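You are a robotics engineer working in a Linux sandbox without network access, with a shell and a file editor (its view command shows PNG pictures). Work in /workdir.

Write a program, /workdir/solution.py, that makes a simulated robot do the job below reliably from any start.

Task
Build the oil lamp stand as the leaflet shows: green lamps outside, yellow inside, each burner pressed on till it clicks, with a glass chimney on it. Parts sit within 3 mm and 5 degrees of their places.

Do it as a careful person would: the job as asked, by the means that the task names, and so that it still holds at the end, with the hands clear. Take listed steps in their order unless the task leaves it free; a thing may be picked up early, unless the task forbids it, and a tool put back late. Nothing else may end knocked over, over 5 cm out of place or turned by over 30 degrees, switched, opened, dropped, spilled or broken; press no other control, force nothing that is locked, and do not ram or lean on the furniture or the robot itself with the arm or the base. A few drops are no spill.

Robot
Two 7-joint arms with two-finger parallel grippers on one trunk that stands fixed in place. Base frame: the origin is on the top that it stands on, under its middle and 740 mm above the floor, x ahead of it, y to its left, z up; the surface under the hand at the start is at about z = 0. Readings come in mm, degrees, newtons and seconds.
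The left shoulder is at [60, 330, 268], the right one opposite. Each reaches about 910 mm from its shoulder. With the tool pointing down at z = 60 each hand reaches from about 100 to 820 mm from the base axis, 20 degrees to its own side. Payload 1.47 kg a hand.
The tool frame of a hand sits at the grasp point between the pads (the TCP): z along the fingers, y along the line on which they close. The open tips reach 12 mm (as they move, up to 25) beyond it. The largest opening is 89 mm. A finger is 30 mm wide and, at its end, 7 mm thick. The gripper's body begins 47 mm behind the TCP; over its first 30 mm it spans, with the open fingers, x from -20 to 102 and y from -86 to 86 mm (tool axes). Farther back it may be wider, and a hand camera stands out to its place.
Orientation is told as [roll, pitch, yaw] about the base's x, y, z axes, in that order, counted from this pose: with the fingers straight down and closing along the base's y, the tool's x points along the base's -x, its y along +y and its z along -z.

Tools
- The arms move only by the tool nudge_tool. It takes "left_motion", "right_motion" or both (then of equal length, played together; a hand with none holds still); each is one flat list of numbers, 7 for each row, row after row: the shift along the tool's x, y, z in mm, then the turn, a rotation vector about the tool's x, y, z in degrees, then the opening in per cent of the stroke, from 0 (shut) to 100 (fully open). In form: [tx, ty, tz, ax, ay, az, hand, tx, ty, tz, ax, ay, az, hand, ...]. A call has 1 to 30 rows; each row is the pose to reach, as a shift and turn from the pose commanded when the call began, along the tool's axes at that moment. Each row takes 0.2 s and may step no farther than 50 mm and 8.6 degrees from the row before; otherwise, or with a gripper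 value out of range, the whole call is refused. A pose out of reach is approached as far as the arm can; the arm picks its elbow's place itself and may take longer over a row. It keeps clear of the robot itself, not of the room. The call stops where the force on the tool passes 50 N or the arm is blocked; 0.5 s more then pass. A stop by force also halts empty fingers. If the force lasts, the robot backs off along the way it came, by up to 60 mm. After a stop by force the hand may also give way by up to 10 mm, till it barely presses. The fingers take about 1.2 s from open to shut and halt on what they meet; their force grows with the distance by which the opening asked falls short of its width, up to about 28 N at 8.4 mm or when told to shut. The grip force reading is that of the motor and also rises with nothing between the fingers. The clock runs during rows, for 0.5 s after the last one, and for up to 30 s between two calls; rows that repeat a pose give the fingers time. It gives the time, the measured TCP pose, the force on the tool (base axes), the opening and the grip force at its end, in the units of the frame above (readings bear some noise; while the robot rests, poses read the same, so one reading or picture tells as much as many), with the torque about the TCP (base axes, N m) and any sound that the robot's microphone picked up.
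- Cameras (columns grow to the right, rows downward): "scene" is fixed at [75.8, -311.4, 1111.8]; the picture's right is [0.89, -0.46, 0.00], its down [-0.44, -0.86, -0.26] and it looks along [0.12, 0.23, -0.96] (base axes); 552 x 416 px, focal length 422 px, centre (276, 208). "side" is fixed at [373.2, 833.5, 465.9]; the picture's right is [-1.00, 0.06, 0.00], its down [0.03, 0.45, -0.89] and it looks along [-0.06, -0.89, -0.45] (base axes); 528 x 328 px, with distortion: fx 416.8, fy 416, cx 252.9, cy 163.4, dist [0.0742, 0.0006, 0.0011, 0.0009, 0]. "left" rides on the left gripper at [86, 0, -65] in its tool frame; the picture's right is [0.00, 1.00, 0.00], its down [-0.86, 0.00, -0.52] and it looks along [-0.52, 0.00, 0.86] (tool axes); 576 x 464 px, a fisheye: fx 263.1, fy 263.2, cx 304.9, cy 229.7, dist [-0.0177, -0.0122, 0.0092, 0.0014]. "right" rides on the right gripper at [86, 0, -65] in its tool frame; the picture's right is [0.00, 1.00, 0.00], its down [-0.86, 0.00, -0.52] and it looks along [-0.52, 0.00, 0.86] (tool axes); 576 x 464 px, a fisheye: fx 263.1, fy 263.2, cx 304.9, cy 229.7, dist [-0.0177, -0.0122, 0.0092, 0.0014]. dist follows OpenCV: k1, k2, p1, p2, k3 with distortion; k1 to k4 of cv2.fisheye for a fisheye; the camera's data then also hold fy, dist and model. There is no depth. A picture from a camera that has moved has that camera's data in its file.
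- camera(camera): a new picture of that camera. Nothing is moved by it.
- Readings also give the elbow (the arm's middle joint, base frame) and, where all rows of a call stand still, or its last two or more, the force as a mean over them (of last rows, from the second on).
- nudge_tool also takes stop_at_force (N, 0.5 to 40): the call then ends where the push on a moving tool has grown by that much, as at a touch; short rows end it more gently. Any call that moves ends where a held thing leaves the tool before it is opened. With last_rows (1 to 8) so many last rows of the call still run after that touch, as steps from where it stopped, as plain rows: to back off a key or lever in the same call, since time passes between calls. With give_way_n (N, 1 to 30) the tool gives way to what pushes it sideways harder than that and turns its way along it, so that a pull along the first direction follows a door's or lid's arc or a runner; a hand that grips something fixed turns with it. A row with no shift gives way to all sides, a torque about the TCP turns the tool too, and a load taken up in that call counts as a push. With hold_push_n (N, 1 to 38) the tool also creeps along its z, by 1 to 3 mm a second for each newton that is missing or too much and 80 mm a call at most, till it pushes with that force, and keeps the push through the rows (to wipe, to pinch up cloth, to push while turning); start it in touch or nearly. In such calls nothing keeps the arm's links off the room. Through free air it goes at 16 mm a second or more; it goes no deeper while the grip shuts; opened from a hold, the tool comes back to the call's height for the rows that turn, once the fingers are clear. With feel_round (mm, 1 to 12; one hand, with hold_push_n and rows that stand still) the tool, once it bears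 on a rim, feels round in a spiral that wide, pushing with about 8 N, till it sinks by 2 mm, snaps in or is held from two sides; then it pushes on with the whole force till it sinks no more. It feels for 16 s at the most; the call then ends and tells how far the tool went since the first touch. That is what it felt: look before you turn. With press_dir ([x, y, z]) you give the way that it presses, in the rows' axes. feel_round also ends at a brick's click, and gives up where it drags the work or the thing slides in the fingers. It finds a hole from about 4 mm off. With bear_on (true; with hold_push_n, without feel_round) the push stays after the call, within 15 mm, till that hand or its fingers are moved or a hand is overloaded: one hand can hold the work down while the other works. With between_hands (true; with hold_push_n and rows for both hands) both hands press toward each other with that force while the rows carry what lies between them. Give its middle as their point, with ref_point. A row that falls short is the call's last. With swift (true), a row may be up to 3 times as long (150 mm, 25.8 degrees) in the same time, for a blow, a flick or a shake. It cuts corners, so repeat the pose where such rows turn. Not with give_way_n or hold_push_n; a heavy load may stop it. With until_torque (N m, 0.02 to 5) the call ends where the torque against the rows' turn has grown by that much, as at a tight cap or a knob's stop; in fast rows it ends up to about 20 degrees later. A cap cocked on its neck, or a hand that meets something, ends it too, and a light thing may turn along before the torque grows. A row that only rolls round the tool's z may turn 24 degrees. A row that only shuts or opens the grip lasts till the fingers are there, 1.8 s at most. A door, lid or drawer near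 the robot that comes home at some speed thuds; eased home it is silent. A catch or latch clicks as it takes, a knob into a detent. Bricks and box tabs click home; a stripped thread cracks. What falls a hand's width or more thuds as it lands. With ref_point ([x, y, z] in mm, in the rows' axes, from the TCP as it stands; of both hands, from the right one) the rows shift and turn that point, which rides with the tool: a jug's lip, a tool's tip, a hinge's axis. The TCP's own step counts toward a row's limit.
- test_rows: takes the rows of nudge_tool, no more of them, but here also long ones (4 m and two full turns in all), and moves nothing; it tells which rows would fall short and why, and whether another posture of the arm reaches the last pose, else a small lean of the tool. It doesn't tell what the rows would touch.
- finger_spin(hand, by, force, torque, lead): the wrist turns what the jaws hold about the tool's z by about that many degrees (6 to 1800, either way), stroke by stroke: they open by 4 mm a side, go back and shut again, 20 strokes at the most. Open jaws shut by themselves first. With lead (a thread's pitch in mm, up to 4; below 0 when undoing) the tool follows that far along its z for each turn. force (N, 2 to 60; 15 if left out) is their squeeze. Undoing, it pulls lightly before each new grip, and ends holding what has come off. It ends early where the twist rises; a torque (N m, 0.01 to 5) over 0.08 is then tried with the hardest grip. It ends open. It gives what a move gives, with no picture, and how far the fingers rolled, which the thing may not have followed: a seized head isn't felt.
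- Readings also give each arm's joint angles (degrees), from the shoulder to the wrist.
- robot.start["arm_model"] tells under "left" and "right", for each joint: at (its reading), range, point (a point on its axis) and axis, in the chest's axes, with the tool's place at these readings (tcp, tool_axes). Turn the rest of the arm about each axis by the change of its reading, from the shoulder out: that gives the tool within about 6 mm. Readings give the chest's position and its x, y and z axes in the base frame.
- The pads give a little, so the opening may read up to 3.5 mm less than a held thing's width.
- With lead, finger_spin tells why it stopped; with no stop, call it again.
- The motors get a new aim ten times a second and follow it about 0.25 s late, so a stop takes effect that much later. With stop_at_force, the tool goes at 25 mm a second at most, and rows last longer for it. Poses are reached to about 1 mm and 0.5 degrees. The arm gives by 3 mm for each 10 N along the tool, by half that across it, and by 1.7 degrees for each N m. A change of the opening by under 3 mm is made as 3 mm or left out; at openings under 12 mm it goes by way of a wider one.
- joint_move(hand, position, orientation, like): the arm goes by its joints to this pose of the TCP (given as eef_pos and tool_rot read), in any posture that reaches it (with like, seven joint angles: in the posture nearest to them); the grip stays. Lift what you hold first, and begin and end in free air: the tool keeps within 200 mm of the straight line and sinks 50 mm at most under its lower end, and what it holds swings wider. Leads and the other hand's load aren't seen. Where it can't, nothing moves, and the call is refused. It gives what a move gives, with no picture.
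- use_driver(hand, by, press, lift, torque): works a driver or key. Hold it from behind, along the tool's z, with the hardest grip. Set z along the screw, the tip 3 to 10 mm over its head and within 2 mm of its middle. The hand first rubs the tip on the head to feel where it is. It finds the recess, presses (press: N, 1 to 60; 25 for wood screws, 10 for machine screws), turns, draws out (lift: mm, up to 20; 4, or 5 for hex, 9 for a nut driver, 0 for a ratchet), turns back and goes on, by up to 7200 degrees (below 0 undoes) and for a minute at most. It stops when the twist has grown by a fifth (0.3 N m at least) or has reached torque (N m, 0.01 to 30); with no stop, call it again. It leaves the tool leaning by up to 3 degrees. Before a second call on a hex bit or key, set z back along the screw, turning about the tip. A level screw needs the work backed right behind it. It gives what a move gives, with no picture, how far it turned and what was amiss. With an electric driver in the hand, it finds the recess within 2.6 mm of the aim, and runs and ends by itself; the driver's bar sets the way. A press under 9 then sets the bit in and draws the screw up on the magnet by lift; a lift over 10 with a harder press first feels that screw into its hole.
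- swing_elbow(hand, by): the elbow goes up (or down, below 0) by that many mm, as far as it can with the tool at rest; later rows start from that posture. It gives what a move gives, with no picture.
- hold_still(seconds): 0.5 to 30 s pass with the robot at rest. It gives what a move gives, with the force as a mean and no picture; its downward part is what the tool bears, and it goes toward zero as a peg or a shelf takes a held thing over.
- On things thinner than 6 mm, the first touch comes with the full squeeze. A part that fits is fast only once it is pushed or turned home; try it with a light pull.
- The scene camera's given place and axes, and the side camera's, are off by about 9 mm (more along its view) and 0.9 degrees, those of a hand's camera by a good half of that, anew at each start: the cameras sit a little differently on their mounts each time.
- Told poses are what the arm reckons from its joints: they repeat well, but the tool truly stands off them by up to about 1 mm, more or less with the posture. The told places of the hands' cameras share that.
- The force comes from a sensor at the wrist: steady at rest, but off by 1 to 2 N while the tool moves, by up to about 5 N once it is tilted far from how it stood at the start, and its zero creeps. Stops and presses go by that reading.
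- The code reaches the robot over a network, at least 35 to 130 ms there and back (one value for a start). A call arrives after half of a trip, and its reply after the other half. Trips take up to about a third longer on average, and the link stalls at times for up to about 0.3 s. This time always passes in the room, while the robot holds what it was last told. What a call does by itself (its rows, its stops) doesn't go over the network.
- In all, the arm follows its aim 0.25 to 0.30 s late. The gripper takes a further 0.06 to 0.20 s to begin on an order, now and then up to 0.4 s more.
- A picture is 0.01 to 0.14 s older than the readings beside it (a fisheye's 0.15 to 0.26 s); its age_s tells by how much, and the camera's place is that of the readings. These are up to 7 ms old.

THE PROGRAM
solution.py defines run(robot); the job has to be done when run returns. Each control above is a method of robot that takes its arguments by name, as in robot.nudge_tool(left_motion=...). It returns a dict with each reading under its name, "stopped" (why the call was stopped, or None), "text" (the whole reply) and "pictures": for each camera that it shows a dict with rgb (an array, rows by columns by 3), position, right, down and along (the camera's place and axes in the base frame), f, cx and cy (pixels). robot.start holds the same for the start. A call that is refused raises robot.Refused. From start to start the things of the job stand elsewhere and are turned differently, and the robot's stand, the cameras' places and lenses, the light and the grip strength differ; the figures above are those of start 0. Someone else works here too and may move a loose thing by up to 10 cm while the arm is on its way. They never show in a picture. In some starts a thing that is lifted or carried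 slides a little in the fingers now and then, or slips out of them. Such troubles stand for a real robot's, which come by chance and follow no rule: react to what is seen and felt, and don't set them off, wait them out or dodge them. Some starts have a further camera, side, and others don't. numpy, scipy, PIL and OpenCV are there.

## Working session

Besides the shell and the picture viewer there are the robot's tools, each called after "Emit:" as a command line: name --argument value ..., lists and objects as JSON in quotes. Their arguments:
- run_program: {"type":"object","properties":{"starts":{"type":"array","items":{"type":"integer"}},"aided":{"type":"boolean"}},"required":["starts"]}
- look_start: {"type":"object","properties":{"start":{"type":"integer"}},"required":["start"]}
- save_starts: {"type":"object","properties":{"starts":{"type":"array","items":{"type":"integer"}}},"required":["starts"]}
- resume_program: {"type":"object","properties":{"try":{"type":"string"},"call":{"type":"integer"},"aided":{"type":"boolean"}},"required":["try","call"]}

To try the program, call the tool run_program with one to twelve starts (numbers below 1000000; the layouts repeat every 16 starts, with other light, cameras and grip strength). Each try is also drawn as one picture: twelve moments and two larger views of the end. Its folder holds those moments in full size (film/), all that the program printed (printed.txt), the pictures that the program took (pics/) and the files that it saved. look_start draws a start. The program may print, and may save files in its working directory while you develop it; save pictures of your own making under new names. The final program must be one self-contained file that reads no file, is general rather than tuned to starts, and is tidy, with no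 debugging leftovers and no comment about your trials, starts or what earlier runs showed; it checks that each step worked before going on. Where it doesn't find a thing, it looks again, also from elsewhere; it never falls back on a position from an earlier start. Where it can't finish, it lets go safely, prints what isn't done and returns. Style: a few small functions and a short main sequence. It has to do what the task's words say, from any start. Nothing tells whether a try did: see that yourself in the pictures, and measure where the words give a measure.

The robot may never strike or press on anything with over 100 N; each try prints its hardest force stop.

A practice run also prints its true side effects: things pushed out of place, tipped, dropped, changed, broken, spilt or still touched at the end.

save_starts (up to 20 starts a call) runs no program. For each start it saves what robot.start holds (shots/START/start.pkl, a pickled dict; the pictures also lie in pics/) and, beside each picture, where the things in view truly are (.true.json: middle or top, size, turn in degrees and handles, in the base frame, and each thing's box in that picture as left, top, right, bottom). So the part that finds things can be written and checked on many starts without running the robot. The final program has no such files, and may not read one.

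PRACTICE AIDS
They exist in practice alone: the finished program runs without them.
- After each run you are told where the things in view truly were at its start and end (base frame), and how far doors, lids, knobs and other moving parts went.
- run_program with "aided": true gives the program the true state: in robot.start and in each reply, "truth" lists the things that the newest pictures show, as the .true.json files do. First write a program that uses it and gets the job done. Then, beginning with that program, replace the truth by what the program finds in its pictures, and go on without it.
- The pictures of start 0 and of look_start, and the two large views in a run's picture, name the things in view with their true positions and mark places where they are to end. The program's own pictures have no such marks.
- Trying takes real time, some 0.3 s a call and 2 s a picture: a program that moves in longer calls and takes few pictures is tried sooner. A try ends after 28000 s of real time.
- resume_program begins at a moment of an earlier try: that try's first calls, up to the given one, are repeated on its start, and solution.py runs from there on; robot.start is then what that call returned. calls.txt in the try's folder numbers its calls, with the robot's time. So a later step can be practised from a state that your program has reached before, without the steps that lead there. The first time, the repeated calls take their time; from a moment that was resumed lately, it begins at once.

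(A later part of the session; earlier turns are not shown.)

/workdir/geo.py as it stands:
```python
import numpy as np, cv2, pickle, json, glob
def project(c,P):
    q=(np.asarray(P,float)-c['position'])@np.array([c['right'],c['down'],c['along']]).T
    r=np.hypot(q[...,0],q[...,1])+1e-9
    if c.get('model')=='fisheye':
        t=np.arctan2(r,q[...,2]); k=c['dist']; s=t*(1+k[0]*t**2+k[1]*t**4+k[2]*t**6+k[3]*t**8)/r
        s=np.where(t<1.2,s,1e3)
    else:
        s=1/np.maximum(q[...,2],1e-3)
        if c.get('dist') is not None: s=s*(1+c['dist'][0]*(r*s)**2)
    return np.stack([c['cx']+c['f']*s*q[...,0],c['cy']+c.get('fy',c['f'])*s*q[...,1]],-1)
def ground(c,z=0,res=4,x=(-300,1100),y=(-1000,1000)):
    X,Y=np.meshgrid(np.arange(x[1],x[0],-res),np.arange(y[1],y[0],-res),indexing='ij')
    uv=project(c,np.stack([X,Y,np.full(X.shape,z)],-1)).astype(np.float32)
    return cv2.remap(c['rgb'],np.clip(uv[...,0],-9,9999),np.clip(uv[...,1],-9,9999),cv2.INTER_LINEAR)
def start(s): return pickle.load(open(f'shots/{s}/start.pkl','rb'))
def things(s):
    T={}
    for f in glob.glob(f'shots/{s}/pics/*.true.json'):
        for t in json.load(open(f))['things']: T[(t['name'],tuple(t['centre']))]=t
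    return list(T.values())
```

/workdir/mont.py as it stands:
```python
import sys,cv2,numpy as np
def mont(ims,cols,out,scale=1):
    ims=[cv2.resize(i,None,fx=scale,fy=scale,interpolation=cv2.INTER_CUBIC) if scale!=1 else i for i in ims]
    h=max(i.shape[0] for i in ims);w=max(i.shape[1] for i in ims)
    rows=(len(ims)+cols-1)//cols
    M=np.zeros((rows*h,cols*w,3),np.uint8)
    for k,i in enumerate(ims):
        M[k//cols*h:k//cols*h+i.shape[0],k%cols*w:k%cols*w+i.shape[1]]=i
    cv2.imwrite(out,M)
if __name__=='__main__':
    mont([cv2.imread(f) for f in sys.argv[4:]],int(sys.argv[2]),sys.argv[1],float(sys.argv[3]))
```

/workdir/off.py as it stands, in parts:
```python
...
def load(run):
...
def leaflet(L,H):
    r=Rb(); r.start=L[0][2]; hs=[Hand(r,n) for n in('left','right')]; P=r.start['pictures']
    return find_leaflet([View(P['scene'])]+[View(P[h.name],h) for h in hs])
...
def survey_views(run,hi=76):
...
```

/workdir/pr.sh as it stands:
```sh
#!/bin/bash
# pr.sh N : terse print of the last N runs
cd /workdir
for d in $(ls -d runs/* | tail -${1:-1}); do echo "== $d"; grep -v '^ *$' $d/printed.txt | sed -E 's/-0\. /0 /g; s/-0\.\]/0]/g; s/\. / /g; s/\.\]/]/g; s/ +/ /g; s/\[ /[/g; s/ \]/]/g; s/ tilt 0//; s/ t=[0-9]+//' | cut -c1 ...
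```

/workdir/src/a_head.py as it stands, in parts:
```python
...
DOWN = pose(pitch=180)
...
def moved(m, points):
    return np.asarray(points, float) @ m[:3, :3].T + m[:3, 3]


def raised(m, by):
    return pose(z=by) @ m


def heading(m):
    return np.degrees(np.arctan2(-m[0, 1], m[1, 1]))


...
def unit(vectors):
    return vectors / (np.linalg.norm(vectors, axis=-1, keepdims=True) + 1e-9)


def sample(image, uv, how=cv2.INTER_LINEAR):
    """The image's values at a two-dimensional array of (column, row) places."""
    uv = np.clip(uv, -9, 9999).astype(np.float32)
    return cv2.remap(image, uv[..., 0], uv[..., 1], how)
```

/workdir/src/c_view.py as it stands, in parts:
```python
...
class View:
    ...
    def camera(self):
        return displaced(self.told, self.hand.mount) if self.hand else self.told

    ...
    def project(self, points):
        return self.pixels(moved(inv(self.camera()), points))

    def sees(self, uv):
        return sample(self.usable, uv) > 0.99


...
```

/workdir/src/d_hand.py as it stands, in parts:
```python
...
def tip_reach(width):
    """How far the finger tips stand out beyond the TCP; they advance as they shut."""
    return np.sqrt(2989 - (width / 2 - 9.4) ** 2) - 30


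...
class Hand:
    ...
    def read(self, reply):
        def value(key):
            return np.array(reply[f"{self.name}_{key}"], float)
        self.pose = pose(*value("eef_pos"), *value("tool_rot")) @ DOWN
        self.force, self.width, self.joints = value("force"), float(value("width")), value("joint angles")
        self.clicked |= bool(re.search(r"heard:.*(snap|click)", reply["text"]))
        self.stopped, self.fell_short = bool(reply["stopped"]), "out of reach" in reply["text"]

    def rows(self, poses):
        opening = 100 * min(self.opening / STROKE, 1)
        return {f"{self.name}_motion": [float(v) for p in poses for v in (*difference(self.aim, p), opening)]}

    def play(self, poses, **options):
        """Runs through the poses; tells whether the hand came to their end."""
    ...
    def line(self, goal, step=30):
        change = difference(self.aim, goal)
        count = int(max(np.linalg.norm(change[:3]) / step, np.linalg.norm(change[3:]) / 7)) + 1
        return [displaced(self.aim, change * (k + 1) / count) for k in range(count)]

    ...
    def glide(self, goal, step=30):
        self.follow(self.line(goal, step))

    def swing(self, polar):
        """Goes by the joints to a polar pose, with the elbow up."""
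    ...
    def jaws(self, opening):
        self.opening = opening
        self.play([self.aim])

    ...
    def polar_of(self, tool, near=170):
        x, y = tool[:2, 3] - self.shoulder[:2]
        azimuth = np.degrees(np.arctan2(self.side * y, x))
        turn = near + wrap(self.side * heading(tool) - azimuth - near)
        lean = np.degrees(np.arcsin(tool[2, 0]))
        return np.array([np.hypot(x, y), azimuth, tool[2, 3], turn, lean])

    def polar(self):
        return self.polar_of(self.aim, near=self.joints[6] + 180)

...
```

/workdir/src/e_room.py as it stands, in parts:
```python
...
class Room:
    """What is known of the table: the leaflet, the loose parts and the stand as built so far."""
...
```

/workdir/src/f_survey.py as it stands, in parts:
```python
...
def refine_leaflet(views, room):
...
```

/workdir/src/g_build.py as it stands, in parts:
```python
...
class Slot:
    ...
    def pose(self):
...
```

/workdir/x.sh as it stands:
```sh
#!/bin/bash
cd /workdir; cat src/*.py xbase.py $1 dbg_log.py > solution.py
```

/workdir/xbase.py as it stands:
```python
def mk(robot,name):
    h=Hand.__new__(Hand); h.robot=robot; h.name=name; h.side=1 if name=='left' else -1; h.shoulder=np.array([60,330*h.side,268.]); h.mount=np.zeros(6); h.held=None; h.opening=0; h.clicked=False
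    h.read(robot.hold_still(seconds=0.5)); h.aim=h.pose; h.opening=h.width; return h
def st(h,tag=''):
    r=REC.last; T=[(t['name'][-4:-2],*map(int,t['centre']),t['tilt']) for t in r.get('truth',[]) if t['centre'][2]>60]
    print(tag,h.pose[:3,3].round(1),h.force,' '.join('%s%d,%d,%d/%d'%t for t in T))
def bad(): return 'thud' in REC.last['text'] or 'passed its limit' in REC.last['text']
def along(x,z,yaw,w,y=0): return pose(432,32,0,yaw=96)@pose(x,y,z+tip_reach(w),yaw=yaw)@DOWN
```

```bash
cd /workdir && ./pr.sh 1
```

```text
== runs/033_start32
[465.0, -123.5, 179.7] [0.7, 0.8, -0.8] [-0.13, 0.1, -0.02] ra449,-86,98/0/-68 ta464,-123,121/0/108 rn465,-124,168/0/45
[465.1, -123.5, 180.0] [0.4, 1.0, -1.0] [-0.15, 0.05, -0.02] ra449,-86,98/0/-68 ta464,-123,121/0/108 rn465,-124,168/0/45
[464.9, -123.4, 178.9] [0.3, 1.1, -0.8] [-0.16, 0.04, -0.02] ra449,-86,98/0/-68 ta464,-123,121/0/108 rn465,-124,167/0/45
[464.9, -123.4, 179.1] [0.6, 1.2, -1.1] [-0.18, 0.07, -0.02] ra449,-86,98/0/-68 ta464,-123,121/0/108 rn465,-124,167/0/45
[465.0, -123.2, 177.8] [0.6, 0.9, -0.6] [-0.14, 0.08, -0.02] ra449,-86,98/0/-68 ta464,-123,121/0/108 rn465,-124,166/0/45
[465.0, -123.2, 178.0] [0.5, 0.9, -0.7] [-0.14, 0.05, -0.01] ra449,-86,98/0/-68 ta464,-123,121/0/108 rn465,-124,166/0/45
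[465.0, -123.4, 176.7] [0.8, 1.0, -0.2] [-0.15, 0.1, -0.01] ra449,-86,98/0/-68 ta464,-123,121/0/108 rn465,-124,165/0/45
[465.0, -123.4, 176.9] [0.8, 1.0, -0.2] [-0.15, 0.1, -0.01] ra449,-86,98/0/-68 ta464,-123,121/0/108 rn465,-124,165/0/45
[465.2, -123.1, 176.2] [0.3, 1.5, 0.5] [-0.15, 0.07, -0.02] ra449,-86,98/0/-68 ta464,-123,121/0/108 rn465,-124,164/0/45
[465.1, -123.2, 176.2] [0.5, 2.1, 0.2] [-0.18, 0.1, -0.03] ra449,-86,98/0/-68 ta464,-123,121/0/108 rn465,-124,164/0/45
[465.0, -123.0, 176.0] [0.0, 2.1, 1.9] [-0.18, 0.11, -0.02] ra449,-86,98/0/-68 ta464,-123,121/0/108 rn465,-124,164/0/45
[465.0, -123.0, 175.9] [0.1, 2.2, 1.9] [-0.15, 0.11, -0.03] ra449,-86,98/0/-68 ta464,-123,121/0/108 rn464,-124,164/0/45
[464.7, -123.4, 174.1] [0.8, 1.4, -0.4] [-0.18, 0.11, -0.02] ra449,-86,98/0/-68 ta464,-123,121/1/108 rn464,-124,162/0/45
[464.6, -123.5, 174.1] [0.7, 1.4, -0.3] [-0.16, 0.09, -0.01] ra449,-86,98/0/-68 ta464,-123,121/1/108 rn464,-124,162/0/45
[464.5, -123.0, 173.2] [0.5, 1.8, 0.1] [-0.15, 0.09, -0.01] ra449,-86,98/0/-68 ta464,-123,121/0/108 rn464,-124,161/0/45
[464.5, -123.0, 173.2] [0.5, 1.3, -0.1] [-0.12, 0.1, -0.02] ra449,-86,98/0/-68 ta464,-123,121/0/108 rn464,-124,161/0/45
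[464.7, -122.7, 172.9] [0.5, 1.5, 1.4] [-0.1, 0.11, -0.02] ra449,-86,98/0/-68 ta464,-123,121/0/107 rn464,-123,161/0/45
[464.6, -122.8, 172.9] [0.3, 1.6, 1.8] [-0.07, 0.04, -0.02] ra449,-86,98/0/-68 ta464,-123,121/0/107 rn464,-124,161/0/45
[464.5, -122.8, 172.9] [0.4, 2.1, 2.2] [-0.14, 0.08, -0.02] ra449,-86,98/0/-68 ta464,-123,121/0/107 rn464,-124,161/0/45
```

```bash
cd /workdir && python3 - <<'E'
import pickle,glob,numpy as np
np.set_printoptions(suppress=True,linewidth=200,precision=2)
for run in ('021','023','026'):
    L=pickle.load(open(glob.glob(f'runs/{run}*/log.pkl')[0],'rb')); print('==',run)
    j=[i for i,l in enumerate(L) if 'thud' in l[2]['text'] and i>0][0]
    for i in range(max(j-4,1),min(j+3,len(L))):
        k,kw,r=L[i]
        hn='left' if 'left_motion' in kw or 'left' in (kw.get('hand'),kw.get('camera')) else 'right'
        m=np.array(kw.get(hn+'_motion',[0]*7)).reshape(-1,7)
        print(i,k[:5],len(m),m[-1][[0,1,2,6]],{a:b for a,b in kw.items() if 'motion' not in a},r.get(hn+'_eef_pos'),r.get(hn+'_force'),r.get(hn+'_width'),[l[:60] for l in r['text'].split('\n') if 'heard' in l or 'stopped' in l], ' '.join('%s%d,%d,%d/%d'%(t['name'][-4:-2],*t['centre'],t['tilt']) for t in r.get('truth',[]) if 'tank' in t['name'] or 'rail' in t['name']) if k=='camera' else '')
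E
```

```text
== 021
17 nudge 2 [-0.1   0.09 -3.06  0.  ] {} [442.9, -83.9, 173.9] [-0.1, 0.4, 24.1] 0.0 [] 
18 nudge 7 [0. 0. 0. 0.] {'hold_push_n': 10, 'press_dir': [-0.000872664515234964, 3.80771823062399e-07, 0.9999996192281767], 'give_way_n': 1} [441.8, -84.2, 174.2] [1.2, 0.4, 9.0] 0.0 [] 
19 nudge 7 [0. 0. 0. 0.] {'hold_push_n': 20, 'press_dir': [0.0017453283658984315, 0.01221698222769553, 0.9999238466874081], 'give_way_n': 1} [442.9, -84.2, 173.9] [-2.0, -0.8, 21.1] 0.0 [] 
20 nudge 7 [ 0. -0.  0.  0.] {'hold_push_n': 30, 'press_dir': [1.2246169553687173e-16, 0.006981260297961551, 0.9999756307053946], 'give_way_n': 1} [442.7, -84.2, 173.8] [-1.2, -0.7, 29.2] 0.0 [] 
21 nudge 2 [  0.22   0.37 -28.06   0.  ] {} [437.1, -87.7, 182.4] [-0.8, -0.5, 0.3] 0.0 ['heard: thud'] 
22 nudge 4 [ 74.09   0.6  -10.39   0.  ] {} [430.1, -13.2, 191.5] [-0.7, -0.3, 0.1] 0.0 ['heard: thud'] 
23 nudge 2 [ 0.52  1.66 19.81  0.  ] {} [433.3, -13.3, 178.5] [-2.1, -3.0, 12.0] 0.0 [] 
== 023
1 hold_ 1 [0 0 0 0] {'seconds': 0.5} [443.4, -84.5, 239.0] [-0.5, 0.0, -0.2] 58.4 [] 
2 camer 1 [0 0 0 0] {'camera': 'scene'} None None None [] ra431,32,98/0 ta443,-84,121/0 ta428,71,121/0 ta435,-6,121/0 ta419,148,121/0
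3 nudge 1 [0. 0. 0. 0.] {} [443.3, -85.1, 238.9] [-0.6, -0.3, 0.1] 0.0 [] 
4 nudge 6 [112.95 -49.09  28.71   0.  ] {} [393.6, 28.8, 209.8] [-0.6, -0.3, 0.0] 0.0 [] 
5 nudge 7 [-0.42  0.34 89.97  0.  ] {} [394.8, 29.1, 122.2] [-1.3, -0.8, 4.3] 0.0 ['heard: thud, thud, thud'] 
6 nudge 2 [-0.5  -0.35  1.17  0.  ] {} [394.8, 28.9, 122.2] [-0.9, -0.6, 5.5] 0.0 [] 
7 nudge 2 [0.  0.6 0.  0. ] {} [394.9, 29.0, 122.3] [-2.9, -1.2, 6.1] 0.0 [] 
== 026
135 nudge 2 [0.65 2.2  0.   0.  ] {} [444.2, -84.0, 174.0] [-4.0, 2.0, 29.5] 0.0 [] 
136 nudge 2 [2.02 1.1  0.   0.  ] {} [445.2, -84.1, 174.0] [-4.7, -1.6, 30.6] 0.0 [] 
137 nudge 2 [  3.89   4.19 -21.     0.  ] {} [444.4, -83.9, 175.0] [-0.6, -0.5, -0.2] 0.0 [] 
138 nudge 4 [-0.89 -1.79  6.    0.  ] {} [443.8, -84.2, 174.2] [-1.6, -1.8, 7.6] 0.0 [] 
139 nudge 2 [-0.43  3.98  0.    0.  ] {} [447.5, -83.7, 174.0] [-2.0, -1.4, 8.3] 0.0 ['heard: thud, thud'] 
```

```bash
cd /workdir && cat > ex11.py <<'E'
def go(h,ps):
    h.read(h.robot.nudge_tool(**h.rows(ps))); h.aim=ps[-1]
def run(robot):
    h=mk(robot,'right'); robot.camera(camera='scene'); st(h); rng=np.random.default_rng(1)
    h.jaws(54); y0=heading(h.aim); print(y0,h.width)
    top=pose(443,-84.3,138-8+tip_reach(54),yaw=y0)@DOWN
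    h.glide(raised(top,40)); h.glide(top,8); st(h)
    for amp in (3.5,4,4.5,5,6):
        for k in range(6):
            ps=[top@pose(y=amp*np.sin(a)) for a in np.arange(1,25)*np.pi/6]
            go(h,ps[:3]); f=h.force; go(h,ps[3:])
            if bad(): robot.camera(camera='scene'); st(h,'BAD %s %d'%(amp,k)); return
        robot.camera(camera='scene'); st(h,'%s %s'%(amp,f))
E
./x.sh ex11.py
```

```text
(no output)
```

Emit:
resume_program --try "018_start18" --call 295 --aided true

```text
start 18: the program ran to its end; ended at 630 s after 70 calls; force stops 0; side effects: none; picture: runs/034_start18/film.png
truly, at the start (base frame, mm): stand foot middle [431.0, 32.0, 30.0], turned -84.0 degrees; bamboo post middle [547.0, 433.0, 44.0], turned -10.0 degrees; bamboo post middle [279.0, -121.0, 44.0], turned -63.0 degrees; bamboo rail middle [294.0, 127.0, 8.0], turned -91.0 degrees; lamp tank middle [514.0, -316.0, 29.0], turned -111.0 degrees; lamp chimney middle [494.0, -221.0, 28.0], turned -84.0 degrees; lamp tank middle [470.0, 293.0, 29.0], turned 141.0 degrees; lamp chimney middle [211.0, 380.0, 28.0], turned 91.0 degrees; lamp tank middle [176.0, -24.0, 29.0], turned -24.0 degrees; lamp chimney middle [122.0, 170.0, 28.0], turned -67.0 degrees; lamp tank middle [389.0, 600.0, 29.0], turned 157.0 degrees; lamp chimney middle [86.0, -224.0, 28.0], turned 108.0 degrees; wick burner middle [474.0, 489.0, 17.0], turned -154.0 degrees; wick burner middle [175.0, -404.0, 17.0], turned -90.0 degrees; wick burner middle [345.0, 441.0, 17.0], turned -158.0 degrees; wick burner middle [99.0, -121.0, 17.0], turned 43.0 degrees
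truly, at the end (base frame, mm): stand foot middle [431.0, 32.0, 30.0], turned -84.0 degrees; bamboo post middle [413.0, 204.0, 72.0], turned -40.0 degrees; bamboo post middle [449.0, -139.0, 72.0], turned -78.0 degrees; bamboo rail middle [431.0, 32.0, 98.0], turned -84.0 degrees; lamp tank middle [442.0, -84.0, 121.0], turned -100.0 degrees; lamp chimney middle [494.0, -221.0, 28.0], turned -84.0 degrees; lamp tank middle [428.0, 71.0, 121.0], turned 7.0 degrees; lamp chimney middle [211.0, 380.0, 28.0], turned 91.0 degrees; lamp tank middle [435.0, -6.0, 121.0], turned -39.0 degrees; lamp chimney middle [122.0, 170.0, 28.0], turned -67.0 degrees; lamp tank middle [419.0, 148.0, 121.0], turned 97.0 degrees; lamp chimney middle [86.0, -224.0, 28.0], turned 108.0 degrees; wick burner middle [474.0, 489.0, 17.0], turned -154.0 degrees; wick burner middle [175.0, -404.0, 17.0], turned -90.0 degrees; wick burner middle [345.0, 441.0, 17.0], turned -158.0 degrees; wick burner middle [99.0, -121.0, 17.0], turned 43.0 degrees
```

```bash
cd /workdir && ./pr.sh 1 220
```

```text
== runs/034_start18
 [443.1 -84.3 238.9] [-0.6 -0.1 0.1] po413,204,72/0 po449,-139,72/0 ra431,32,98/0 ta443,-84,121/0 ta428,71,121/0 ta435,-6,121/0 ta419,148,121/0
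-89.79947640308521 54.2
 [443 -84.5 151.4] [-1 -0.7 0.2] po413,204,72/0 po449,-139,72/0 ra431,32,98/0 ta443,-84,121/0 ta428,71,121/0 ta435,-6,121/0 ta419,148,121/0
3.5 [-0.8 -0.2 0.1] [443.3 -84.5 152] [-0.5 -0.1 0.1] po413,204,72/0 po449,-139,72/0 ra431,32,98/0 ta443,-84,121/0 ta428,71,121/0 ta435,-6,121/0 ta419,148,121/0
4 [-0.8 -0.5 -0.1] [443 -84.5 151.8] [-0.6 -0.4 0.3] po413,204,72/0 po449,-139,72/0 ra431,32,98/0 ta442,-84,121/0 ta428,71,121/0 ta435,-6,121/0 ta419,148,121/0
4.5 [-1.7 0.2 0.3] [442.9 -84.7 151.8] [-0.9 -0.4 0.1] po413,204,72/0 po449,-139,72/0 ra431,32,98/0 ta442,-84,121/0 ta428,71,121/0 ta435,-6,121/0 ta419,148,121/0
5 [-1.1 -0.6 -0.4] [442.7 -84.6 151.6] [-0.5 -0.6 -0.4] po413,204,72/0 po449,-139,72/0 ra431,32,98/0 ta442,-84,121/0 ta428,71,121/0 ta435,-6,121/0 ta419,148,121/0
6 [-1.8 -0.6 0.1] [443.3 -84.3 152] [-1.2 -0.2 -0.3] po413,204,72/0 po449,-139,72/0 ra431,32,98/0 ta442,-84,121/0 ta428,71,121/0 ta435,-6,121/0 ta419,148,121/0
```

```bash
cd /workdir && cat > ex11.py <<'E'
def go(h,ps):
    h.read(h.robot.nudge_tool(**h.rows(ps))); h.aim=ps[-1]
def run(robot):
    h=mk(robot,'right'); robot.camera(camera='scene'); rng=np.random.default_rng(1); y0=heading(h.aim)
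    for name,w,z,amps in (('body',54,130,(7,8,9)),('neck',28.6,145,(4,5,6,7,8))):
        h.jaws(w)
        top=pose(443,-84.3,z+tip_reach(w),yaw=y0)@DOWN
        h.glide(raised(top,40)); h.glide(top,8)
        for amp in amps:
            for k in range(6):
                ps=[top@pose(y=amp*np.sin(a)) for a in np.arange(1,25)*np.pi/6]
                go(h,ps[:3]); f=h.force; robot.camera(camera='scene') if k==0 else 0
                if k==0: T=[(t['centre'],t['tilt']) for t in REC.last['truth'] if 'tank' in t['name'] and t['centre'][1]<-60]
                if not bad(): go(h,ps[3:])
                if bad(): robot.camera(camera='scene'); st(h,'BAD %s %s %d'%(name,amp,k)); return
            print(name,amp,f,T)
        h.glide(raised(top,40))
E
./x.sh ex11.py
```

```text
(no output)
```

Emit:
resume_program --try "018_start18" --call 295 --aided true

```text
start 18: the program ran to its end; ended at 525 s after 35 calls; force stops 0; side effects: pelita tank3 on the floor; picture: runs/035_start18/film.png
truly, at the start (base frame, mm): stand foot middle [431.0, 32.0, 30.0], turned -84.0 degrees; bamboo post middle [547.0, 433.0, 44.0], turned -10.0 degrees; bamboo post middle [279.0, -121.0, 44.0], turned -63.0 degrees; bamboo rail middle [294.0, 127.0, 8.0], turned -91.0 degrees; lamp tank middle [514.0, -316.0, 29.0], turned -111.0 degrees; lamp chimney middle [494.0, -221.0, 28.0], turned -84.0 degrees; lamp tank middle [470.0, 293.0, 29.0], turned 141.0 degrees; lamp chimney middle [211.0, 380.0, 28.0], turned 91.0 degrees; lamp tank middle [176.0, -24.0, 29.0], turned -24.0 degrees; lamp chimney middle [122.0, 170.0, 28.0], turned -67.0 degrees; lamp tank middle [389.0, 600.0, 29.0], turned 157.0 degrees; lamp chimney middle [86.0, -224.0, 28.0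], turned 108.0 degrees; wick burner middle [474.0, 489.0, 17.0], turned -154.0 degrees; wick burner middle [175.0, -404.0, 17.0], turned -90.0 degrees; wick burner middle [345.0, 441.0, 17.0], turned -158.0 degrees; wick burner middle [99.0, -121.0, 17.0], turned 43.0 degrees
truly, at the end (base frame, mm): stand foot middle [431.0, 32.0, 30.0], turned -84.0 degrees; bamboo post middle [413.0, 203.0, 72.0], turned -42.0 degrees; bamboo post middle [449.0, -139.0, 72.0], turned -78.0 degrees; bamboo rail middle [431.0, 33.0, 98.0], turned -84.0 degrees; lamp tank middle [442.0, -84.0, 121.0], turned -97.0 degrees; lamp chimney middle [494.0, -221.0, 28.0], turned -84.0 degrees; lamp tank middle [558.0, 315.0, 24.0], turned 80.0 degrees; lamp chimney middle [211.0, 380.0, 28.0], turned 91.0 degrees; lamp tank middle [203.0, -230.0, 24.0], turned -174.0 degrees; lamp chimney middle [122.0, 170.0, 28.0], turned -67.0 degrees; lamp tank middle [-479.0, 697.0, -708.0], turned 48.0 degrees; lamp chimney middle [75.0, -236.0, 28.0], turned 100.0 degrees; wick burner middle [474.0, 489.0, 17.0], turned -154.0 degrees; wick burner middle [175.0, -404.0, 17.0], turned -90.0 degrees; wick burner middle [341.0, 468.0, 17.0], turned -134.0 degrees; wick burner middle [99.0, -121.0, 17.0], turned 43.0 degrees
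```

```bash
cd /workdir && ./pr.sh 1 220
```

```text
== runs/035_start18
body 7 [-1.8 -0.6 0.5] [([446.0, -84.0, 121.0], 1)]
body 8 [-1.8 -0.5 0.2] [([447.0, -84.0, 121.0], 1)]
 [34] nudge_tool ['heard: thud, thud']
BAD body 9 0 [442.9 -83.9 151.7] [-1.1 -0.1 0.1] po413,203,72/0 po449,-139,72/0 ra431,33,98/0 ta442,-84,121/0
```

```bash
cd /workdir && ls -t v | head -40 | tr '\n' ' '; cat lf.py | head -30
```

```text
a.png o2.txt o1.txt b.png c.png from fitlib import *
from geo import start, ground
from mont import mont
# leaflet shape: overlay a guess on pictures from several cameras
def leaf(x,y,a,w,d,h,z0=0):
    P,T=cat([line((0,w,z0),(0,-w,z0),40),line((0,-w,z0),(d,-w,h),25),line((d,-w,h),(d,w,h),40),line((d,w,h),(0,w,z0),25)])
    M=Rot.from_euler('z',a,degrees=True).as_matrix(); return P@M.T+[x,y,0],T@M.T
L=pickle.load(open('runs/002_start1/log.pkl','rb'))
V=[r['pictures']['left'] for t,c,r in L if t=='leaflet']+[start(1)['pictures'][h] for h in('left','right')]
x=np.array([600,10,0,220,170,240,3.])
for reach in (20,15,10,6,4,3):
    E=[edges(c,*leaf(*x),reach,(-.5,-.5,-.5)) for c in V]
    r=least_squares(lambda x:np.concatenate([((project(c,leaf(*x)[0])-e[0])*e[1]).sum(1)[e[2]>15] for c,e in zip(V,E)]),x,loss='cauchy',f_scale=reach/3); x=r.x
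print(x.round(1),np.median(abs(r.fun)))
s=start(1)['pictures']
P=np.r_[leaf(*x)[0],line((x[0]+220,-700,0),(x[0]+220,700,0),100)[0]]
mont([draw(c,P,1,900) for c in (V[1],V[3],s['side'])],3,'v/a.png')
obs=[(V[1],(0,-1),(153,61)),(V[1],(0,1),(490,59)),(V[1],(1,-1),(151,306)),(V[1],(1,1),(500,298)),(V[3],(0,-1),(111,254)),(V[3],(0,1),(329,252)),(V[3],(1,1),(335,452)),(s['side'],(0,-1),(392,259)),(s['side'],(0,1),(410,161)),(s['side'],(1,1),(501,72))]
def res(x):
    M=Rot.from_euler('z',x[2],degrees=True).as_matrix()
    return np.concatenate([project(c,M@[k*x[4],j*x[3],k*x[5]]+[x[0],x[1],0])-uv for c,(k,j),uv in obs])
r=least_squares(res,[600,10,0,220,170,240]); print(r.x.round(1),r.fun.round(1))
```

```bash
cd /workdir && cat > t14.py <<'E'
from off import *
L,H,V=survey_views('031_start41')
room=Room(H,leaflet(L,H)); refine_leaflet(V,room)
u,v=np.meshgrid(np.linspace(210,-210,1100),np.linspace(297,0,778))
P=moved(room.leaflet,np.stack([v*0.5,u,v*0.866],-1))
best=sorted(V,key=lambda w:-w.sees(w.project(P[::20,::20])).mean())[0]
cv2.imwrite('v/a.png',sample(best.rgb,best.project(P),cv2.INTER_CUBIC)[...,::-1].clip(0,255))
E
python3 t14.py
```

```text
  leaflet [ 0.  6.  0.  0. -0.  0.] 0.75[ WARN:0@2.576] global loadsave.cpp:1063 imwrite_ Unsupported depth image for selected encoder is fallbacked to CV_8U.
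```

View /workdir/v/a.png

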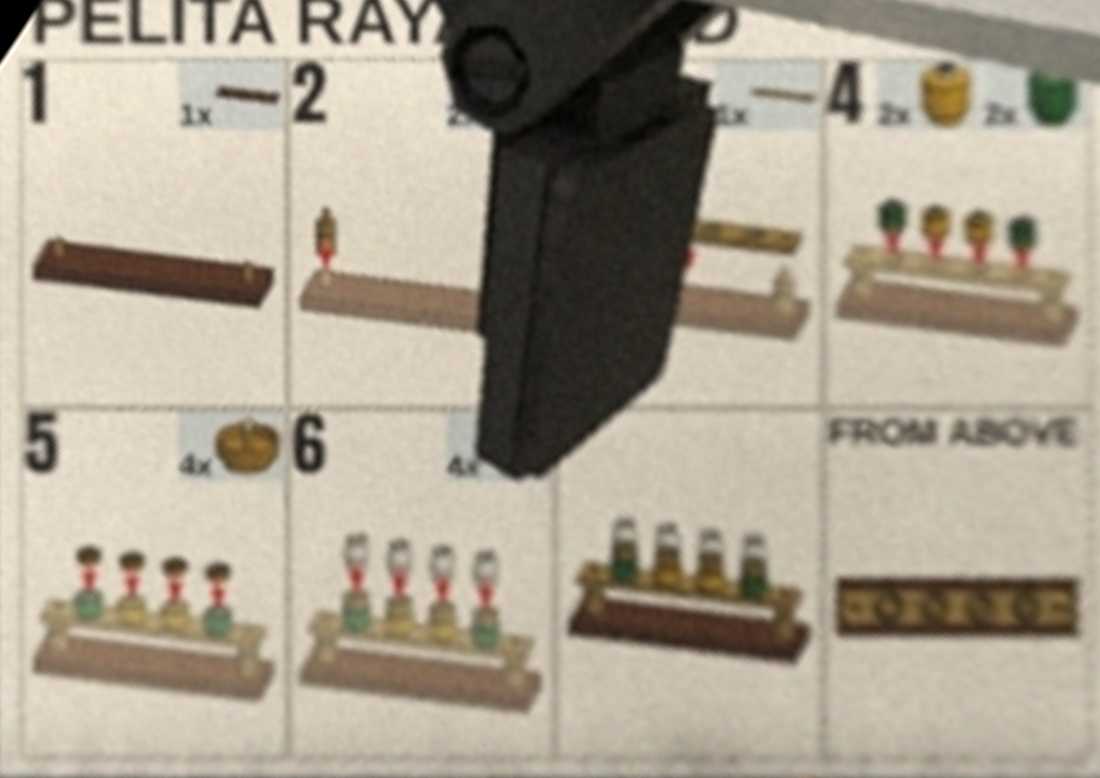

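```bash
cd /workdir && cat >> xbase.py <<'E'
def go(h,ps,**o):
    h.read(h.robot.nudge_tool(**h.rows(ps),**o)); h.aim=ps[-1] if not h.stopped else h.pose
def where(h,tag):
    h.robot.camera(camera='scene'); print(tag,h.pose[:3,3].round(1),h.force,' '.join('%s%d,%d,%d/%d'%(t['name'][-4:-2],*t['centre'],t['tilt']) for t in REC.last['truth'] if t['centre'][2]>60 or 'tank' in t['name']))
E
cat > ex11.py <<'E'
def run(robot):
    h=mk(robot,'right'); y0=heading(h.aim); h.jaws(0); rng=np.random.default_rng(1)
    top=pose(443,-84.3,150+tip_reach(0),yaw=y0)@DOWN
    h.glide(raised(top,5),15)
    for depth in (2,5,12):
        for k in range(12):
            p=pose(*rng.normal(0,.3,2))@top
            go(h,[raised(p,-depth)]*2); f=h.force
            if bad(): return where(h,'BAD down %s %d'%(depth,k))
            go(h,[raised(p,4),raised(p,4),raised(p,-depth),raised(p,-depth)]*5+[raised(p,4)])
            if bad(): return where(h,'BAD %s %d'%(depth,k))
        where(h,'%s %s'%(depth,f))
E
./x.sh ex11.py
```

```text
(no output)
```

Emit:
resume_program --try "018_start18" --call 295 --aided true

```text
start 18: the program ran to its end; ended at 600 s after 58 calls; force stops 0; side effects: pelita tank1 on the floor; pelita tank3 on the floor; picture: runs/036_start18/film.png
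truly, at the start (base frame, mm): stand foot middle [431.0, 32.0, 30.0], turned -84.0 degrees; bamboo post middle [547.0, 433.0, 44.0], turned -10.0 degrees; bamboo post middle [279.0, -121.0, 44.0], turned -63.0 degrees; bamboo rail middle [294.0, 127.0, 8.0], turned -91.0 degrees; lamp tank middle [514.0, -316.0, 29.0], turned -111.0 degrees; lamp chimney middle [494.0, -221.0, 28.0], turned -84.0 degrees; lamp tank middle [470.0, 293.0, 29.0], turned 141.0 degrees; lamp chimney middle [211.0, 380.0, 28.0], turned 91.0 degrees; lamp tank middle [176.0, -24.0, 29.0], turned -24.0 degrees; lamp chimney middle [122.0, 170.0, 28.0], turned -67.0 degrees; lamp tank middle [389.0, 600.0, 29.0], turned 157.0 degrees; lamp chimney middle [86.0, -224.0, 28.0], turned 108.0 degrees; wick burner middle [474.0, 489.0, 17.0], turned -154.0 degrees; wick burner middle [175.0, -404.0, 17.0], turned -90.0 degrees; wick burner middle [345.0, 441.0, 17.0], turned -158.0 degrees; wick burner middle [99.0, -121.0, 17.0], turned 43.0 degrees
truly, at the end (base frame, mm): stand foot middle [431.0, 33.0, 30.0], turned -84.0 degrees; bamboo post middle [413.0, 203.0, 72.0], turned -42.0 degrees; bamboo post middle [450.0, -138.0, 72.0], turned -78.0 degrees; bamboo rail middle [432.0, 32.0, 98.0], turned -84.0 degrees; lamp tank middle [444.0, -86.0, 121.0], turned -93.0 degrees; lamp chimney middle [494.0, -221.0, 28.0], turned -84.0 degrees; lamp tank middle [-1205.0, -380.0, -711.0], turned -39.0 degrees; lamp chimney middle [211.0, 380.0, 28.0], turned 91.0 degrees; lamp tank middle [353.0, 10.0, 24.0], turned 95.0 degrees; lamp chimney middle [122.0, 170.0, 28.0], turned -67.0 degrees; lamp tank middle [-31.0, 913.0, -716.0], turned -125.0 degrees; lamp chimney middle [86.0, -224.0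, 28.0], turned 108.0 degrees; wick burner middle [474.0, 489.0, 17.0], turned -154.0 degrees; wick burner middle [175.0, -404.0, 17.0], turned -90.0 degrees; wick burner middle [345.0, 441.0, 17.0], turned -158.0 degrees; wick burner middle [99.0, -121.0, 17.0], turned 43.0 degrees
```

```bash
cd /workdir && ./pr.sh 1 260; cat > ex12.py <<'E'
def run(robot):
    h=mk(robot,'right'); y0=heading(h.aim); h.jaws(62); rng=np.random.default_rng(1)
    top=pose(449,-139,106-12+tip_reach(62),yaw=-84)@DOWN
    h.glide(raised(top,120),15); h.glide(top,8); where(h,'at')
    for amp in (5,7,9):
        for k in range(8):
            ps=[top@pose(y=amp*np.sin(a)) for a in np.arange(1,33)*np.pi/4]
            go(h,ps[:2]+ps[1:2])
            if k==0: where(h,amp)
            if not bad(): go(h,ps[2:])
            if bad(): return where(h,'BAD %s %d'%(amp,k))
    where(h,'end')
E
./x.sh ex12.py
```

```text
== runs/036_start18
2 [-1.7 -1.6 4.3] [443.3 -83.5 178.2] [-1.1 -0.4 -0.2] po413,204,72/0 po450,-138,72/0 ra432,33,98/0 ta443,-83,121/0 ta428,71,121/0 ta435,-5,121/0 ta420,149,121/0
5 [-2.4 -0.6 8.7] [442.8 -84 178.3] [-0.5 -0.5 -0.4] po413,204,72/0 po450,-138,72/0 ra432,34,98/0 ta444,-82,121/0 ta429,72,121/0 ta436,-4,121/0 ta420,149,121/0
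 [57] nudge_tool ['heard: thud, thud, thud, thud']
BAD 12 1 [443.3 -85.2 178.2] [-0.5 -0.4 -0.6] po413,203,72/0 po450,-138,72/0 ra432,32,98/0 ta444,-86,121/0 ta-1205,-380,-711/144 ta353,10,24/90 ta-31,913,-716/90
```

Emit:
resume_program --try "018_start18" --call 295 --aided true

```text
start 18: the program ran to its end; ended at 639 s after 57 calls; force stops 0; side effects: none; picture: runs/037_start18/film.png
truly, at the start (base frame, mm): stand foot middle [431.0, 32.0, 30.0], turned -84.0 degrees; bamboo post middle [547.0, 433.0, 44.0], turned -10.0 degrees; bamboo post middle [279.0, -121.0, 44.0], turned -63.0 degrees; bamboo rail middle [294.0, 127.0, 8.0], turned -91.0 degrees; lamp tank middle [514.0, -316.0, 29.0], turned -111.0 degrees; lamp chimney middle [494.0, -221.0, 28.0], turned -84.0 degrees; lamp tank middle [470.0, 293.0, 29.0], turned 141.0 degrees; lamp chimney middle [211.0, 380.0, 28.0], turned 91.0 degrees; lamp tank middle [176.0, -24.0, 29.0], turned -24.0 degrees; lamp chimney middle [122.0, 170.0, 28.0], turned -67.0 degrees; lamp tank middle [389.0, 600.0, 29.0], turned 157.0 degrees; lamp chimney middle [86.0, -224.0, 28.0], turned 108.0 degrees; wick burner middle [474.0, 489.0, 17.0], turned -154.0 degrees; wick burner middle [175.0, -404.0, 17.0], turned -90.0 degrees; wick burner middle [345.0, 441.0, 17.0], turned -158.0 degrees; wick burner middle [99.0, -121.0, 17.0], turned 43.0 degrees
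truly, at the end (base frame, mm): stand foot middle [431.0, 27.0, 30.0], turned -84.0 degrees; bamboo post middle [413.0, 199.0, 72.0], turned -39.0 degrees; bamboo post middle [448.0, -144.0, 72.0], turned -78.0 degrees; bamboo rail middle [431.0, 26.0, 98.0], turned -85.0 degrees; lamp tank middle [442.0, -89.0, 121.0], turned -96.0 degrees; lamp chimney middle [494.0, -221.0, 28.0], turned -84.0 degrees; lamp tank middle [427.0, 65.0, 121.0], turned 6.0 degrees; lamp chimney middle [211.0, 380.0, 28.0], turned 91.0 degrees; lamp tank middle [435.0, -12.0, 121.0], turned -39.0 degrees; lamp chimney middle [122.0, 170.0, 28.0], turned -67.0 degrees; lamp tank middle [420.0, 142.0, 121.0], turned 97.0 degrees; lamp chimney middle [86.0, -224.0, 28.0], turned 108.0 degrees; wick burner middle [474.0, 489.0, 17.0], turned -154.0 degrees; wick burner middle [175.0, -404.0, 17.0], turned -90.0 degrees; wick burner middle [345.0, 441.0, 17.0], turned -158.0 degrees; wick burner middle [99.0, -121.0, 17.0], turned 43.0 degrees
```

```bash
cd /workdir && ./pr.sh 1 260
```

```text
== runs/037_start18
at [448.6 -139.1 114.3] [-0.6 -0.6 0.3] po413,204,72/0 po449,-139,72/0 ra431,32,98/0 ta443,-84,121/0 ta428,71,121/0 ta435,-6,121/0 ta419,148,121/0
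5 [453.8 -138.1 114.1] [-1.9 -0.5 0.4] po413,204,72/0 po449,-139,72/0 ra432,32,98/0 ta445,-83,121/0 ta429,71,121/0 ta436,-6,121/0 ta420,148,121/0
7 [454.6 -138.3 113.7] [-4.3 -0.7 1.4] po413,204,72/0 po450,-139,72/0 ra433,32,98/0 ta446,-84,121/0 ta429,70,121/0 ta437,-7,121/0 ta420,147,121/0
9 [456.3 -138.2 114] [-3.9 -0.8 1.3] po414,203,72/0 po451,-139,72/1 ra434,31,98/1 ta448,-84,121/1 ta431,69,121/1 ta439,-7,121/1 ta421,147,121/1
end [448.3 -138.6 113.7] [-1 -0.1 -0.6] po413,199,72/0 po448,-144,72/0 ra431,26,98/0 ta442,-89,121/0 ta427,65,121/0 ta435,-12,121/0 ta420,142,121/0
```

```bash
cd /workdir && ls -ld --time-style=+%H:%M runs/03* | awk '{print $6,$7}' | tr '\n' ' '; cat > ex11.py <<'E'
def run(robot):
    h=mk(robot,'right'); w=28.6; h.jaws(w)
    for yaw in (6,-39,-129):
        top=pose(443,-84.3,145+tip_reach(w),yaw=yaw)@DOWN
        h.glide(raised(top,40)); h.glide(top,8)
        for amp in (5,6.5):
            for k in range(6):
                ps=[top@pose(y=amp*np.sin(a)) for a in np.arange(1,25)*np.pi/6]
                for part in (ps[:3]+ps[2:3],ps[3:9]+ps[8:9],ps[9:]) if k==0 else (ps,):
                    go(h,part)
                    if bad(): return where(h,'BAD %s %s %d'%(yaw,amp,k))
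                    if len(part)<10: robot.camera(camera='scene'); print(yaw,amp,h.force,[(t['centre'],t['tilt']) for t in REC.last['truth'] if ('tank' in t['name'] and t['centre'][1]<-60) or 'rail' in t['name']])
        h.glide(raised(top,40))
E
./x.sh ex11.py
```

```text
10:28 runs/030_start18 11:30 runs/031_start32 11:26 runs/031_start33 11:28 runs/031_start34 11:31 runs/031_start35 11:29 runs/031_start37 11:29 runs/031_start39 11:27 runs/031_start40 11:47 runs/031_start41 12:01 runs/032_start32 12:03 runs/033_start32 12:16 runs/034_start18 13:01 runs/035_start18 13:23 runs/036_start18 13:31 runs/037_start18 
```

Emit:
resume_program --try "018_start18" --call 295 --aided true

```text
start 18: the program ran to its end; ended at 671 s after 71 calls; force stops 0; side effects: none; picture: runs/038_start18/film.png
truly, at the start (base frame, mm): stand foot middle [431.0, 32.0, 30.0], turned -84.0 degrees; bamboo post middle [547.0, 433.0, 44.0], turned -10.0 degrees; bamboo post middle [279.0, -121.0, 44.0], turned -63.0 degrees; bamboo rail middle [294.0, 127.0, 8.0], turned -91.0 degrees; lamp tank middle [514.0, -316.0, 29.0], turned -111.0 degrees; lamp chimney middle [494.0, -221.0, 28.0], turned -84.0 degrees; lamp tank middle [470.0, 293.0, 29.0], turned 141.0 degrees; lamp chimney middle [211.0, 380.0, 28.0], turned 91.0 degrees; lamp tank middle [176.0, -24.0, 29.0], turned -24.0 degrees; lamp chimney middle [122.0, 170.0, 28.0], turned -67.0 degrees; lamp tank middle [389.0, 600.0, 29.0], turned 157.0 degrees; lamp chimney middle [86.0, -224.0, 28.0], turned 108.0 degrees; wick burner middle [474.0, 489.0, 17.0], turned -154.0 degrees; wick burner middle [175.0, -404.0, 17.0], turned -90.0 degrees; wick burner middle [345.0, 441.0, 17.0], turned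 -158.0 degrees; wick burner middle [99.0, -121.0, 17.0], turned 43.0 degrees
truly, at the end (base frame, mm): stand foot middle [431.0, 32.0, 30.0], turned -84.0 degrees; bamboo post middle [413.0, 204.0, 72.0], turned -40.0 degrees; bamboo post middle [449.0, -139.0, 72.0], turned -78.0 degrees; bamboo rail middle [431.0, 32.0, 98.0], turned -84.0 degrees; lamp tank middle [441.0, -83.0, 121.0], turned -96.0 degrees; lamp chimney middle [494.0, -221.0, 28.0], turned -84.0 degrees; lamp tank middle [427.0, 70.0, 121.0], turned 6.0 degrees; lamp chimney middle [211.0, 380.0, 28.0], turned 91.0 degrees; lamp tank middle [434.0, -6.0, 121.0], turned -39.0 degrees; lamp chimney middle [122.0, 170.0, 28.0], turned -67.0 degrees; lamp tank middle [419.0, 148.0, 121.0], turned 97.0 degrees; lamp chimney middle [86.0, -224.0, 28.0], turned 108.0 degrees; wick burner middle [474.0, 489.0, 17.0], turned -154.0 degrees; wick burner middle [175.0, -404.0, 17.0], turned -90.0 degrees; wick burner middle [345.0, 441.0, 17.0], turned -158.0 degrees; wick burner middle [99.0, -121.0, 17.0], turned 43.0 degrees
```

```bash
cd /workdir && ./pr.sh 1 260
```

```text
== runs/038_start18
6 5 [-0.8 -0.8 0.5] [([431.0, 32.0, 98.0], 0), ([443.0, -83.0, 121.0], 1)]
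6 5 [-0.4 0.2 0.3] [([431.0, 32.0, 98.0], 0), ([443.0, -86.0, 122.0], 1)]
6 6.5 [-0.8 -1.1 0.3] [([431.0, 32.0, 98.0], 0), ([443.0, -82.0, 122.0], 3)]
6 6.5 [-0.5 0 0.2] [([431.0, 32.0, 98.0], 0), ([443.0, -86.0, 122.0], 3)]
-39 5 [-1.1 -0.6 0.6] [([431.0, 32.0, 98.0], 0), ([444.0, -83.0, 121.0], 1)]
-39 5 [-0.4 -0.2 0] [([431.0, 32.0, 98.0], 0), ([442.0, -85.0, 121.0], 1)]
-39 6.5 [-1.2 -0.5 -0.1] [([431.0, 32.0, 98.0], 0), ([444.0, -82.0, 122.0], 3)]
-39 6.5 [-0.5 0.1 -0.2] [([431.0, 32.0, 98.0], 0), ([441.0, -86.0, 122.0], 3)]
-129 5 [-1 -0.2 0.1] [([431.0, 32.0, 98.0], 0), ([444.0, -85.0, 121.0], 1)]
-129 5 [-0.6 -0.3 -0.5] [([431.0, 32.0, 98.0], 0), ([441.0, -83.0, 121.0], 1)]
-129 6.5 [-1.3 0 0.1] [([431.0, 32.0, 98.0], 0), ([445.0, -86.0, 122.0], 3)]
-129 6.5 [-0.7 -0.4 0] [([431.0, 32.0, 98.0], 0), ([441.0, -83.0, 122.0], 2)]
```

```bash
cd /workdir && cat >> xbase.py <<'E'
def bear(hand,limit):
    start, rest, steer = hand.pose, hand.force, np.zeros(3)
    slant = 0.4 * unit((hand.shoulder - start[:3, 3]) * (1, 1, 0))
    for _ in range(40):
        force, drift = hand.force - rest, (hand.pose - start)[:3, 3]
        if force[2] > limit: break
        if force[2] > 1: steer += (0.2 * force - 0.4 * drift) * (1, 1, 0)
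        spring = max(hand.pose[2, 3] - hand.aim[2, 3], 0)
        spring += min(1 + 0.3 * spring, 2.5)
        hand.play([pose(*steer + spring * slant + (0, 0, drift[2] - spring)) @ start] * 2)
def hover(h,tool,z=300):
    q=h.polar_of(tool); p=h.polar(); q[2]=z
    for k in (1,2): h.swing(p+(q-p)*k/2)
E
cat > ex11.py <<'E'
def run(robot):
    h=mk(robot,'right'); l=mk(robot,'left'); y0=heading(h.aim); h.jaws(0); rng=np.random.default_rng(2)
    end=pose(413,204,106+tip_reach(33),yaw=-84)@DOWN
    hover(l,end); l.jaws(33); l.glide(raised(end,20)); l.glide(raised(end,2),6); bear(l,15); where(l,'held')
    top=pose(443,-84.3,150+tip_reach(0),yaw=y0)@DOWN
    h.glide(raised(top,5),15); depth=12
    for phase in ('held','free'):
        for k in range(16):
            p=pose(*rng.normal(0,.3,2))@top
            go(h,[raised(p,-depth)]*2); f=h.force
            if bad(): return where(h,'BAD down %s %d'%(phase,k))
            go(h,[raised(p,4),raised(p,4),raised(p,-depth),raised(p,-depth)]*5+[raised(p,4)])
            if bad(): return where(h,'BAD %s %d'%(phase,k))
        where(h,'%s %s %s'%(phase,f,REC.last['left_force']))
        if phase=='held': l.read(robot.hold_still(seconds=.5)); l.play(l.line(l.pose,2)); l.glide(raised(l.pose,30),5)
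E
./x.sh ex11.py
```

```text
(no output)
```

Emit:
resume_program --try "018_start18" --call 295 --aided true

```text
start 18: the program ran to its end; ended at 571 s after 55 calls; force stops 0; side effects: none; picture: runs/039_start18/film.png
truly, at the start (base frame, mm): stand foot middle [431.0, 32.0, 30.0], turned -84.0 degrees; bamboo post middle [547.0, 433.0, 44.0], turned -10.0 degrees; bamboo post middle [279.0, -121.0, 44.0], turned -63.0 degrees; bamboo rail middle [294.0, 127.0, 8.0], turned -91.0 degrees; lamp tank middle [514.0, -316.0, 29.0], turned -111.0 degrees; lamp chimney middle [494.0, -221.0, 28.0], turned -84.0 degrees; lamp tank middle [470.0, 293.0, 29.0], turned 141.0 degrees; lamp chimney middle [211.0, 380.0, 28.0], turned 91.0 degrees; lamp tank middle [176.0, -24.0, 29.0], turned -24.0 degrees; lamp chimney middle [122.0, 170.0, 28.0], turned -67.0 degrees; lamp tank middle [389.0, 600.0, 29.0], turned 157.0 degrees; lamp chimney middle [86.0, -224.0, 28.0], turned 108.0 degrees; wick burner middle [474.0, 489.0, 17.0], turned -154.0 degrees; wick burner middle [175.0, -404.0, 17.0], turned -90.0 degrees; wick burner middle [345.0, 441.0, 17.0], turned -158.0 degrees; wick burner middle [99.0, -121.0, 17.0], turned 43.0 degrees
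truly, at the end (base frame, mm): stand foot middle [430.0, 33.0, 30.0], turned -84.0 degrees; bamboo post middle [412.0, 203.0, 72.0], turned -37.0 degrees; bamboo post middle [449.0, -138.0, 72.0], turned -77.0 degrees; bamboo rail middle [429.0, 32.0, 98.0], turned -84.0 degrees; lamp tank middle [441.0, -84.0, 121.0], turned -96.0 degrees; lamp chimney middle [494.0, -221.0, 28.0], turned -84.0 degrees; lamp tank middle [435.0, 28.0, 130.0], turned 13.0 degrees; lamp chimney middle [211.0, 380.0, 28.0], turned 91.0 degrees; lamp tank middle [579.0, -61.0, 30.0], turned 37.0 degrees; lamp chimney middle [122.0, 170.0, 28.0], turned -67.0 degrees; lamp tank middle [37.0, 100.0, 27.0], turned 118.0 degrees; lamp chimney middle [86.0, -224.0, 28.0], turned 108.0 degrees; wick burner middle [474.0, 489.0, 17.0], turned -154.0 degrees; wick burner middle [175.0, -404.0, 17.0], turned -90.0 degrees; wick burner middle [345.0, 441.0, 17.0], turned -158.0 degrees; wick burner middle [99.0, -121.0, 17.0], turned 43.0 degrees
```

```bash
cd /workdir && ./pr.sh 1 260
```

```text
== runs/039_start18
held [411.7 203.8 130.5] [-2.6 -1.5 16.5] po413,204,72/0 po449,-139,72/0 ra431,32,98/0 ta443,-84,121/0 ta428,71,121/0 ta435,-6,121/0 ta419,148,121/0
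held [-6.3 -3.7 20.4] [-1.2, 0.0, 16.0] [443.6 -83.8 178.1] [-1.1 -0.5 -0.1] po414,204,72/0 po450,-138,72/0 ra432,33,98/0 ta443,-84,121/0 ta428,71,121/0 ta435,-5,121/0 ta420,149,121/0
 [54] nudge_tool ['heard: thud, thud']
BAD free 0 [443.8 -83.5 178.3] [-0.5 -0.6 -0.4] po412,203,72/0 po449,-138,72/0 ra429,32,98/0 ta441,-84,121/0 ta435,28,130/91 ta578,-63,30/4 ta53,90,32/68
```

```bash
cd /workdir && cat > ex11.py <<'E'
def run(robot):
    h=mk(robot,'right'); h.opening=0; l=mk(robot,'left'); rng=np.random.default_rng(2); h.glide(raised(h.aim,5))
    end=pose(384.5,73,106+tip_reach(33),yaw=-68)@DOWN
    hover(l,end); l.jaws(33); l.glide(raised(end,20)); l.glide(raised(end,2),6); bear(l,15); where(l,'held')
    for phase in ('held','free'):
        for k in range(45):
            h.read(robot.hold_still(seconds=.5)); robot.camera(camera='scene')
            T={t['name']:np.array(t['centre']) for t in REC.last['truth'] if -150<t['centre'][1]<-100 and t['centre'][2]>110}
            d=T['lamp tank']+(0,0,42.5)-T['wick burner']+np.r_[rng.normal(0,.5,2),0]
            p=pose(*d)@h.pose
            go(h,[raised(p,8)]*2+[raised(p,z) for z in np.arange(7.5,-.1,-1.5)]+[p])
            if bad(): return where(h,'BAD down %s %d'%(phase,k))
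            h.opening=53; go(h,[p])
            if bad(): return where(h,'BAD drop %s %d'%(phase,k))
            go(h,[raised(p,-2.5)]); h.opening=0; go(h,[raised(p,-2.5)])
            if bad(): return where(h,'BAD grip %s %d'%(phase,k))
            go(h,[raised(p,2),raised(p,7),raised(p,12),raised(p,12)])
            if bad(): return where(h,'BAD up %s %d'%(phase,k))
        where(h,'%s %s'%(phase,REC.last['left_force']))
        if phase=='held': l.read(robot.hold_still(seconds=.5)); l.play(l.line(l.pose,2)); l.glide(raised(l.pose,30),5)
E
./x.sh ex11.py
```

```text
(no output)
```

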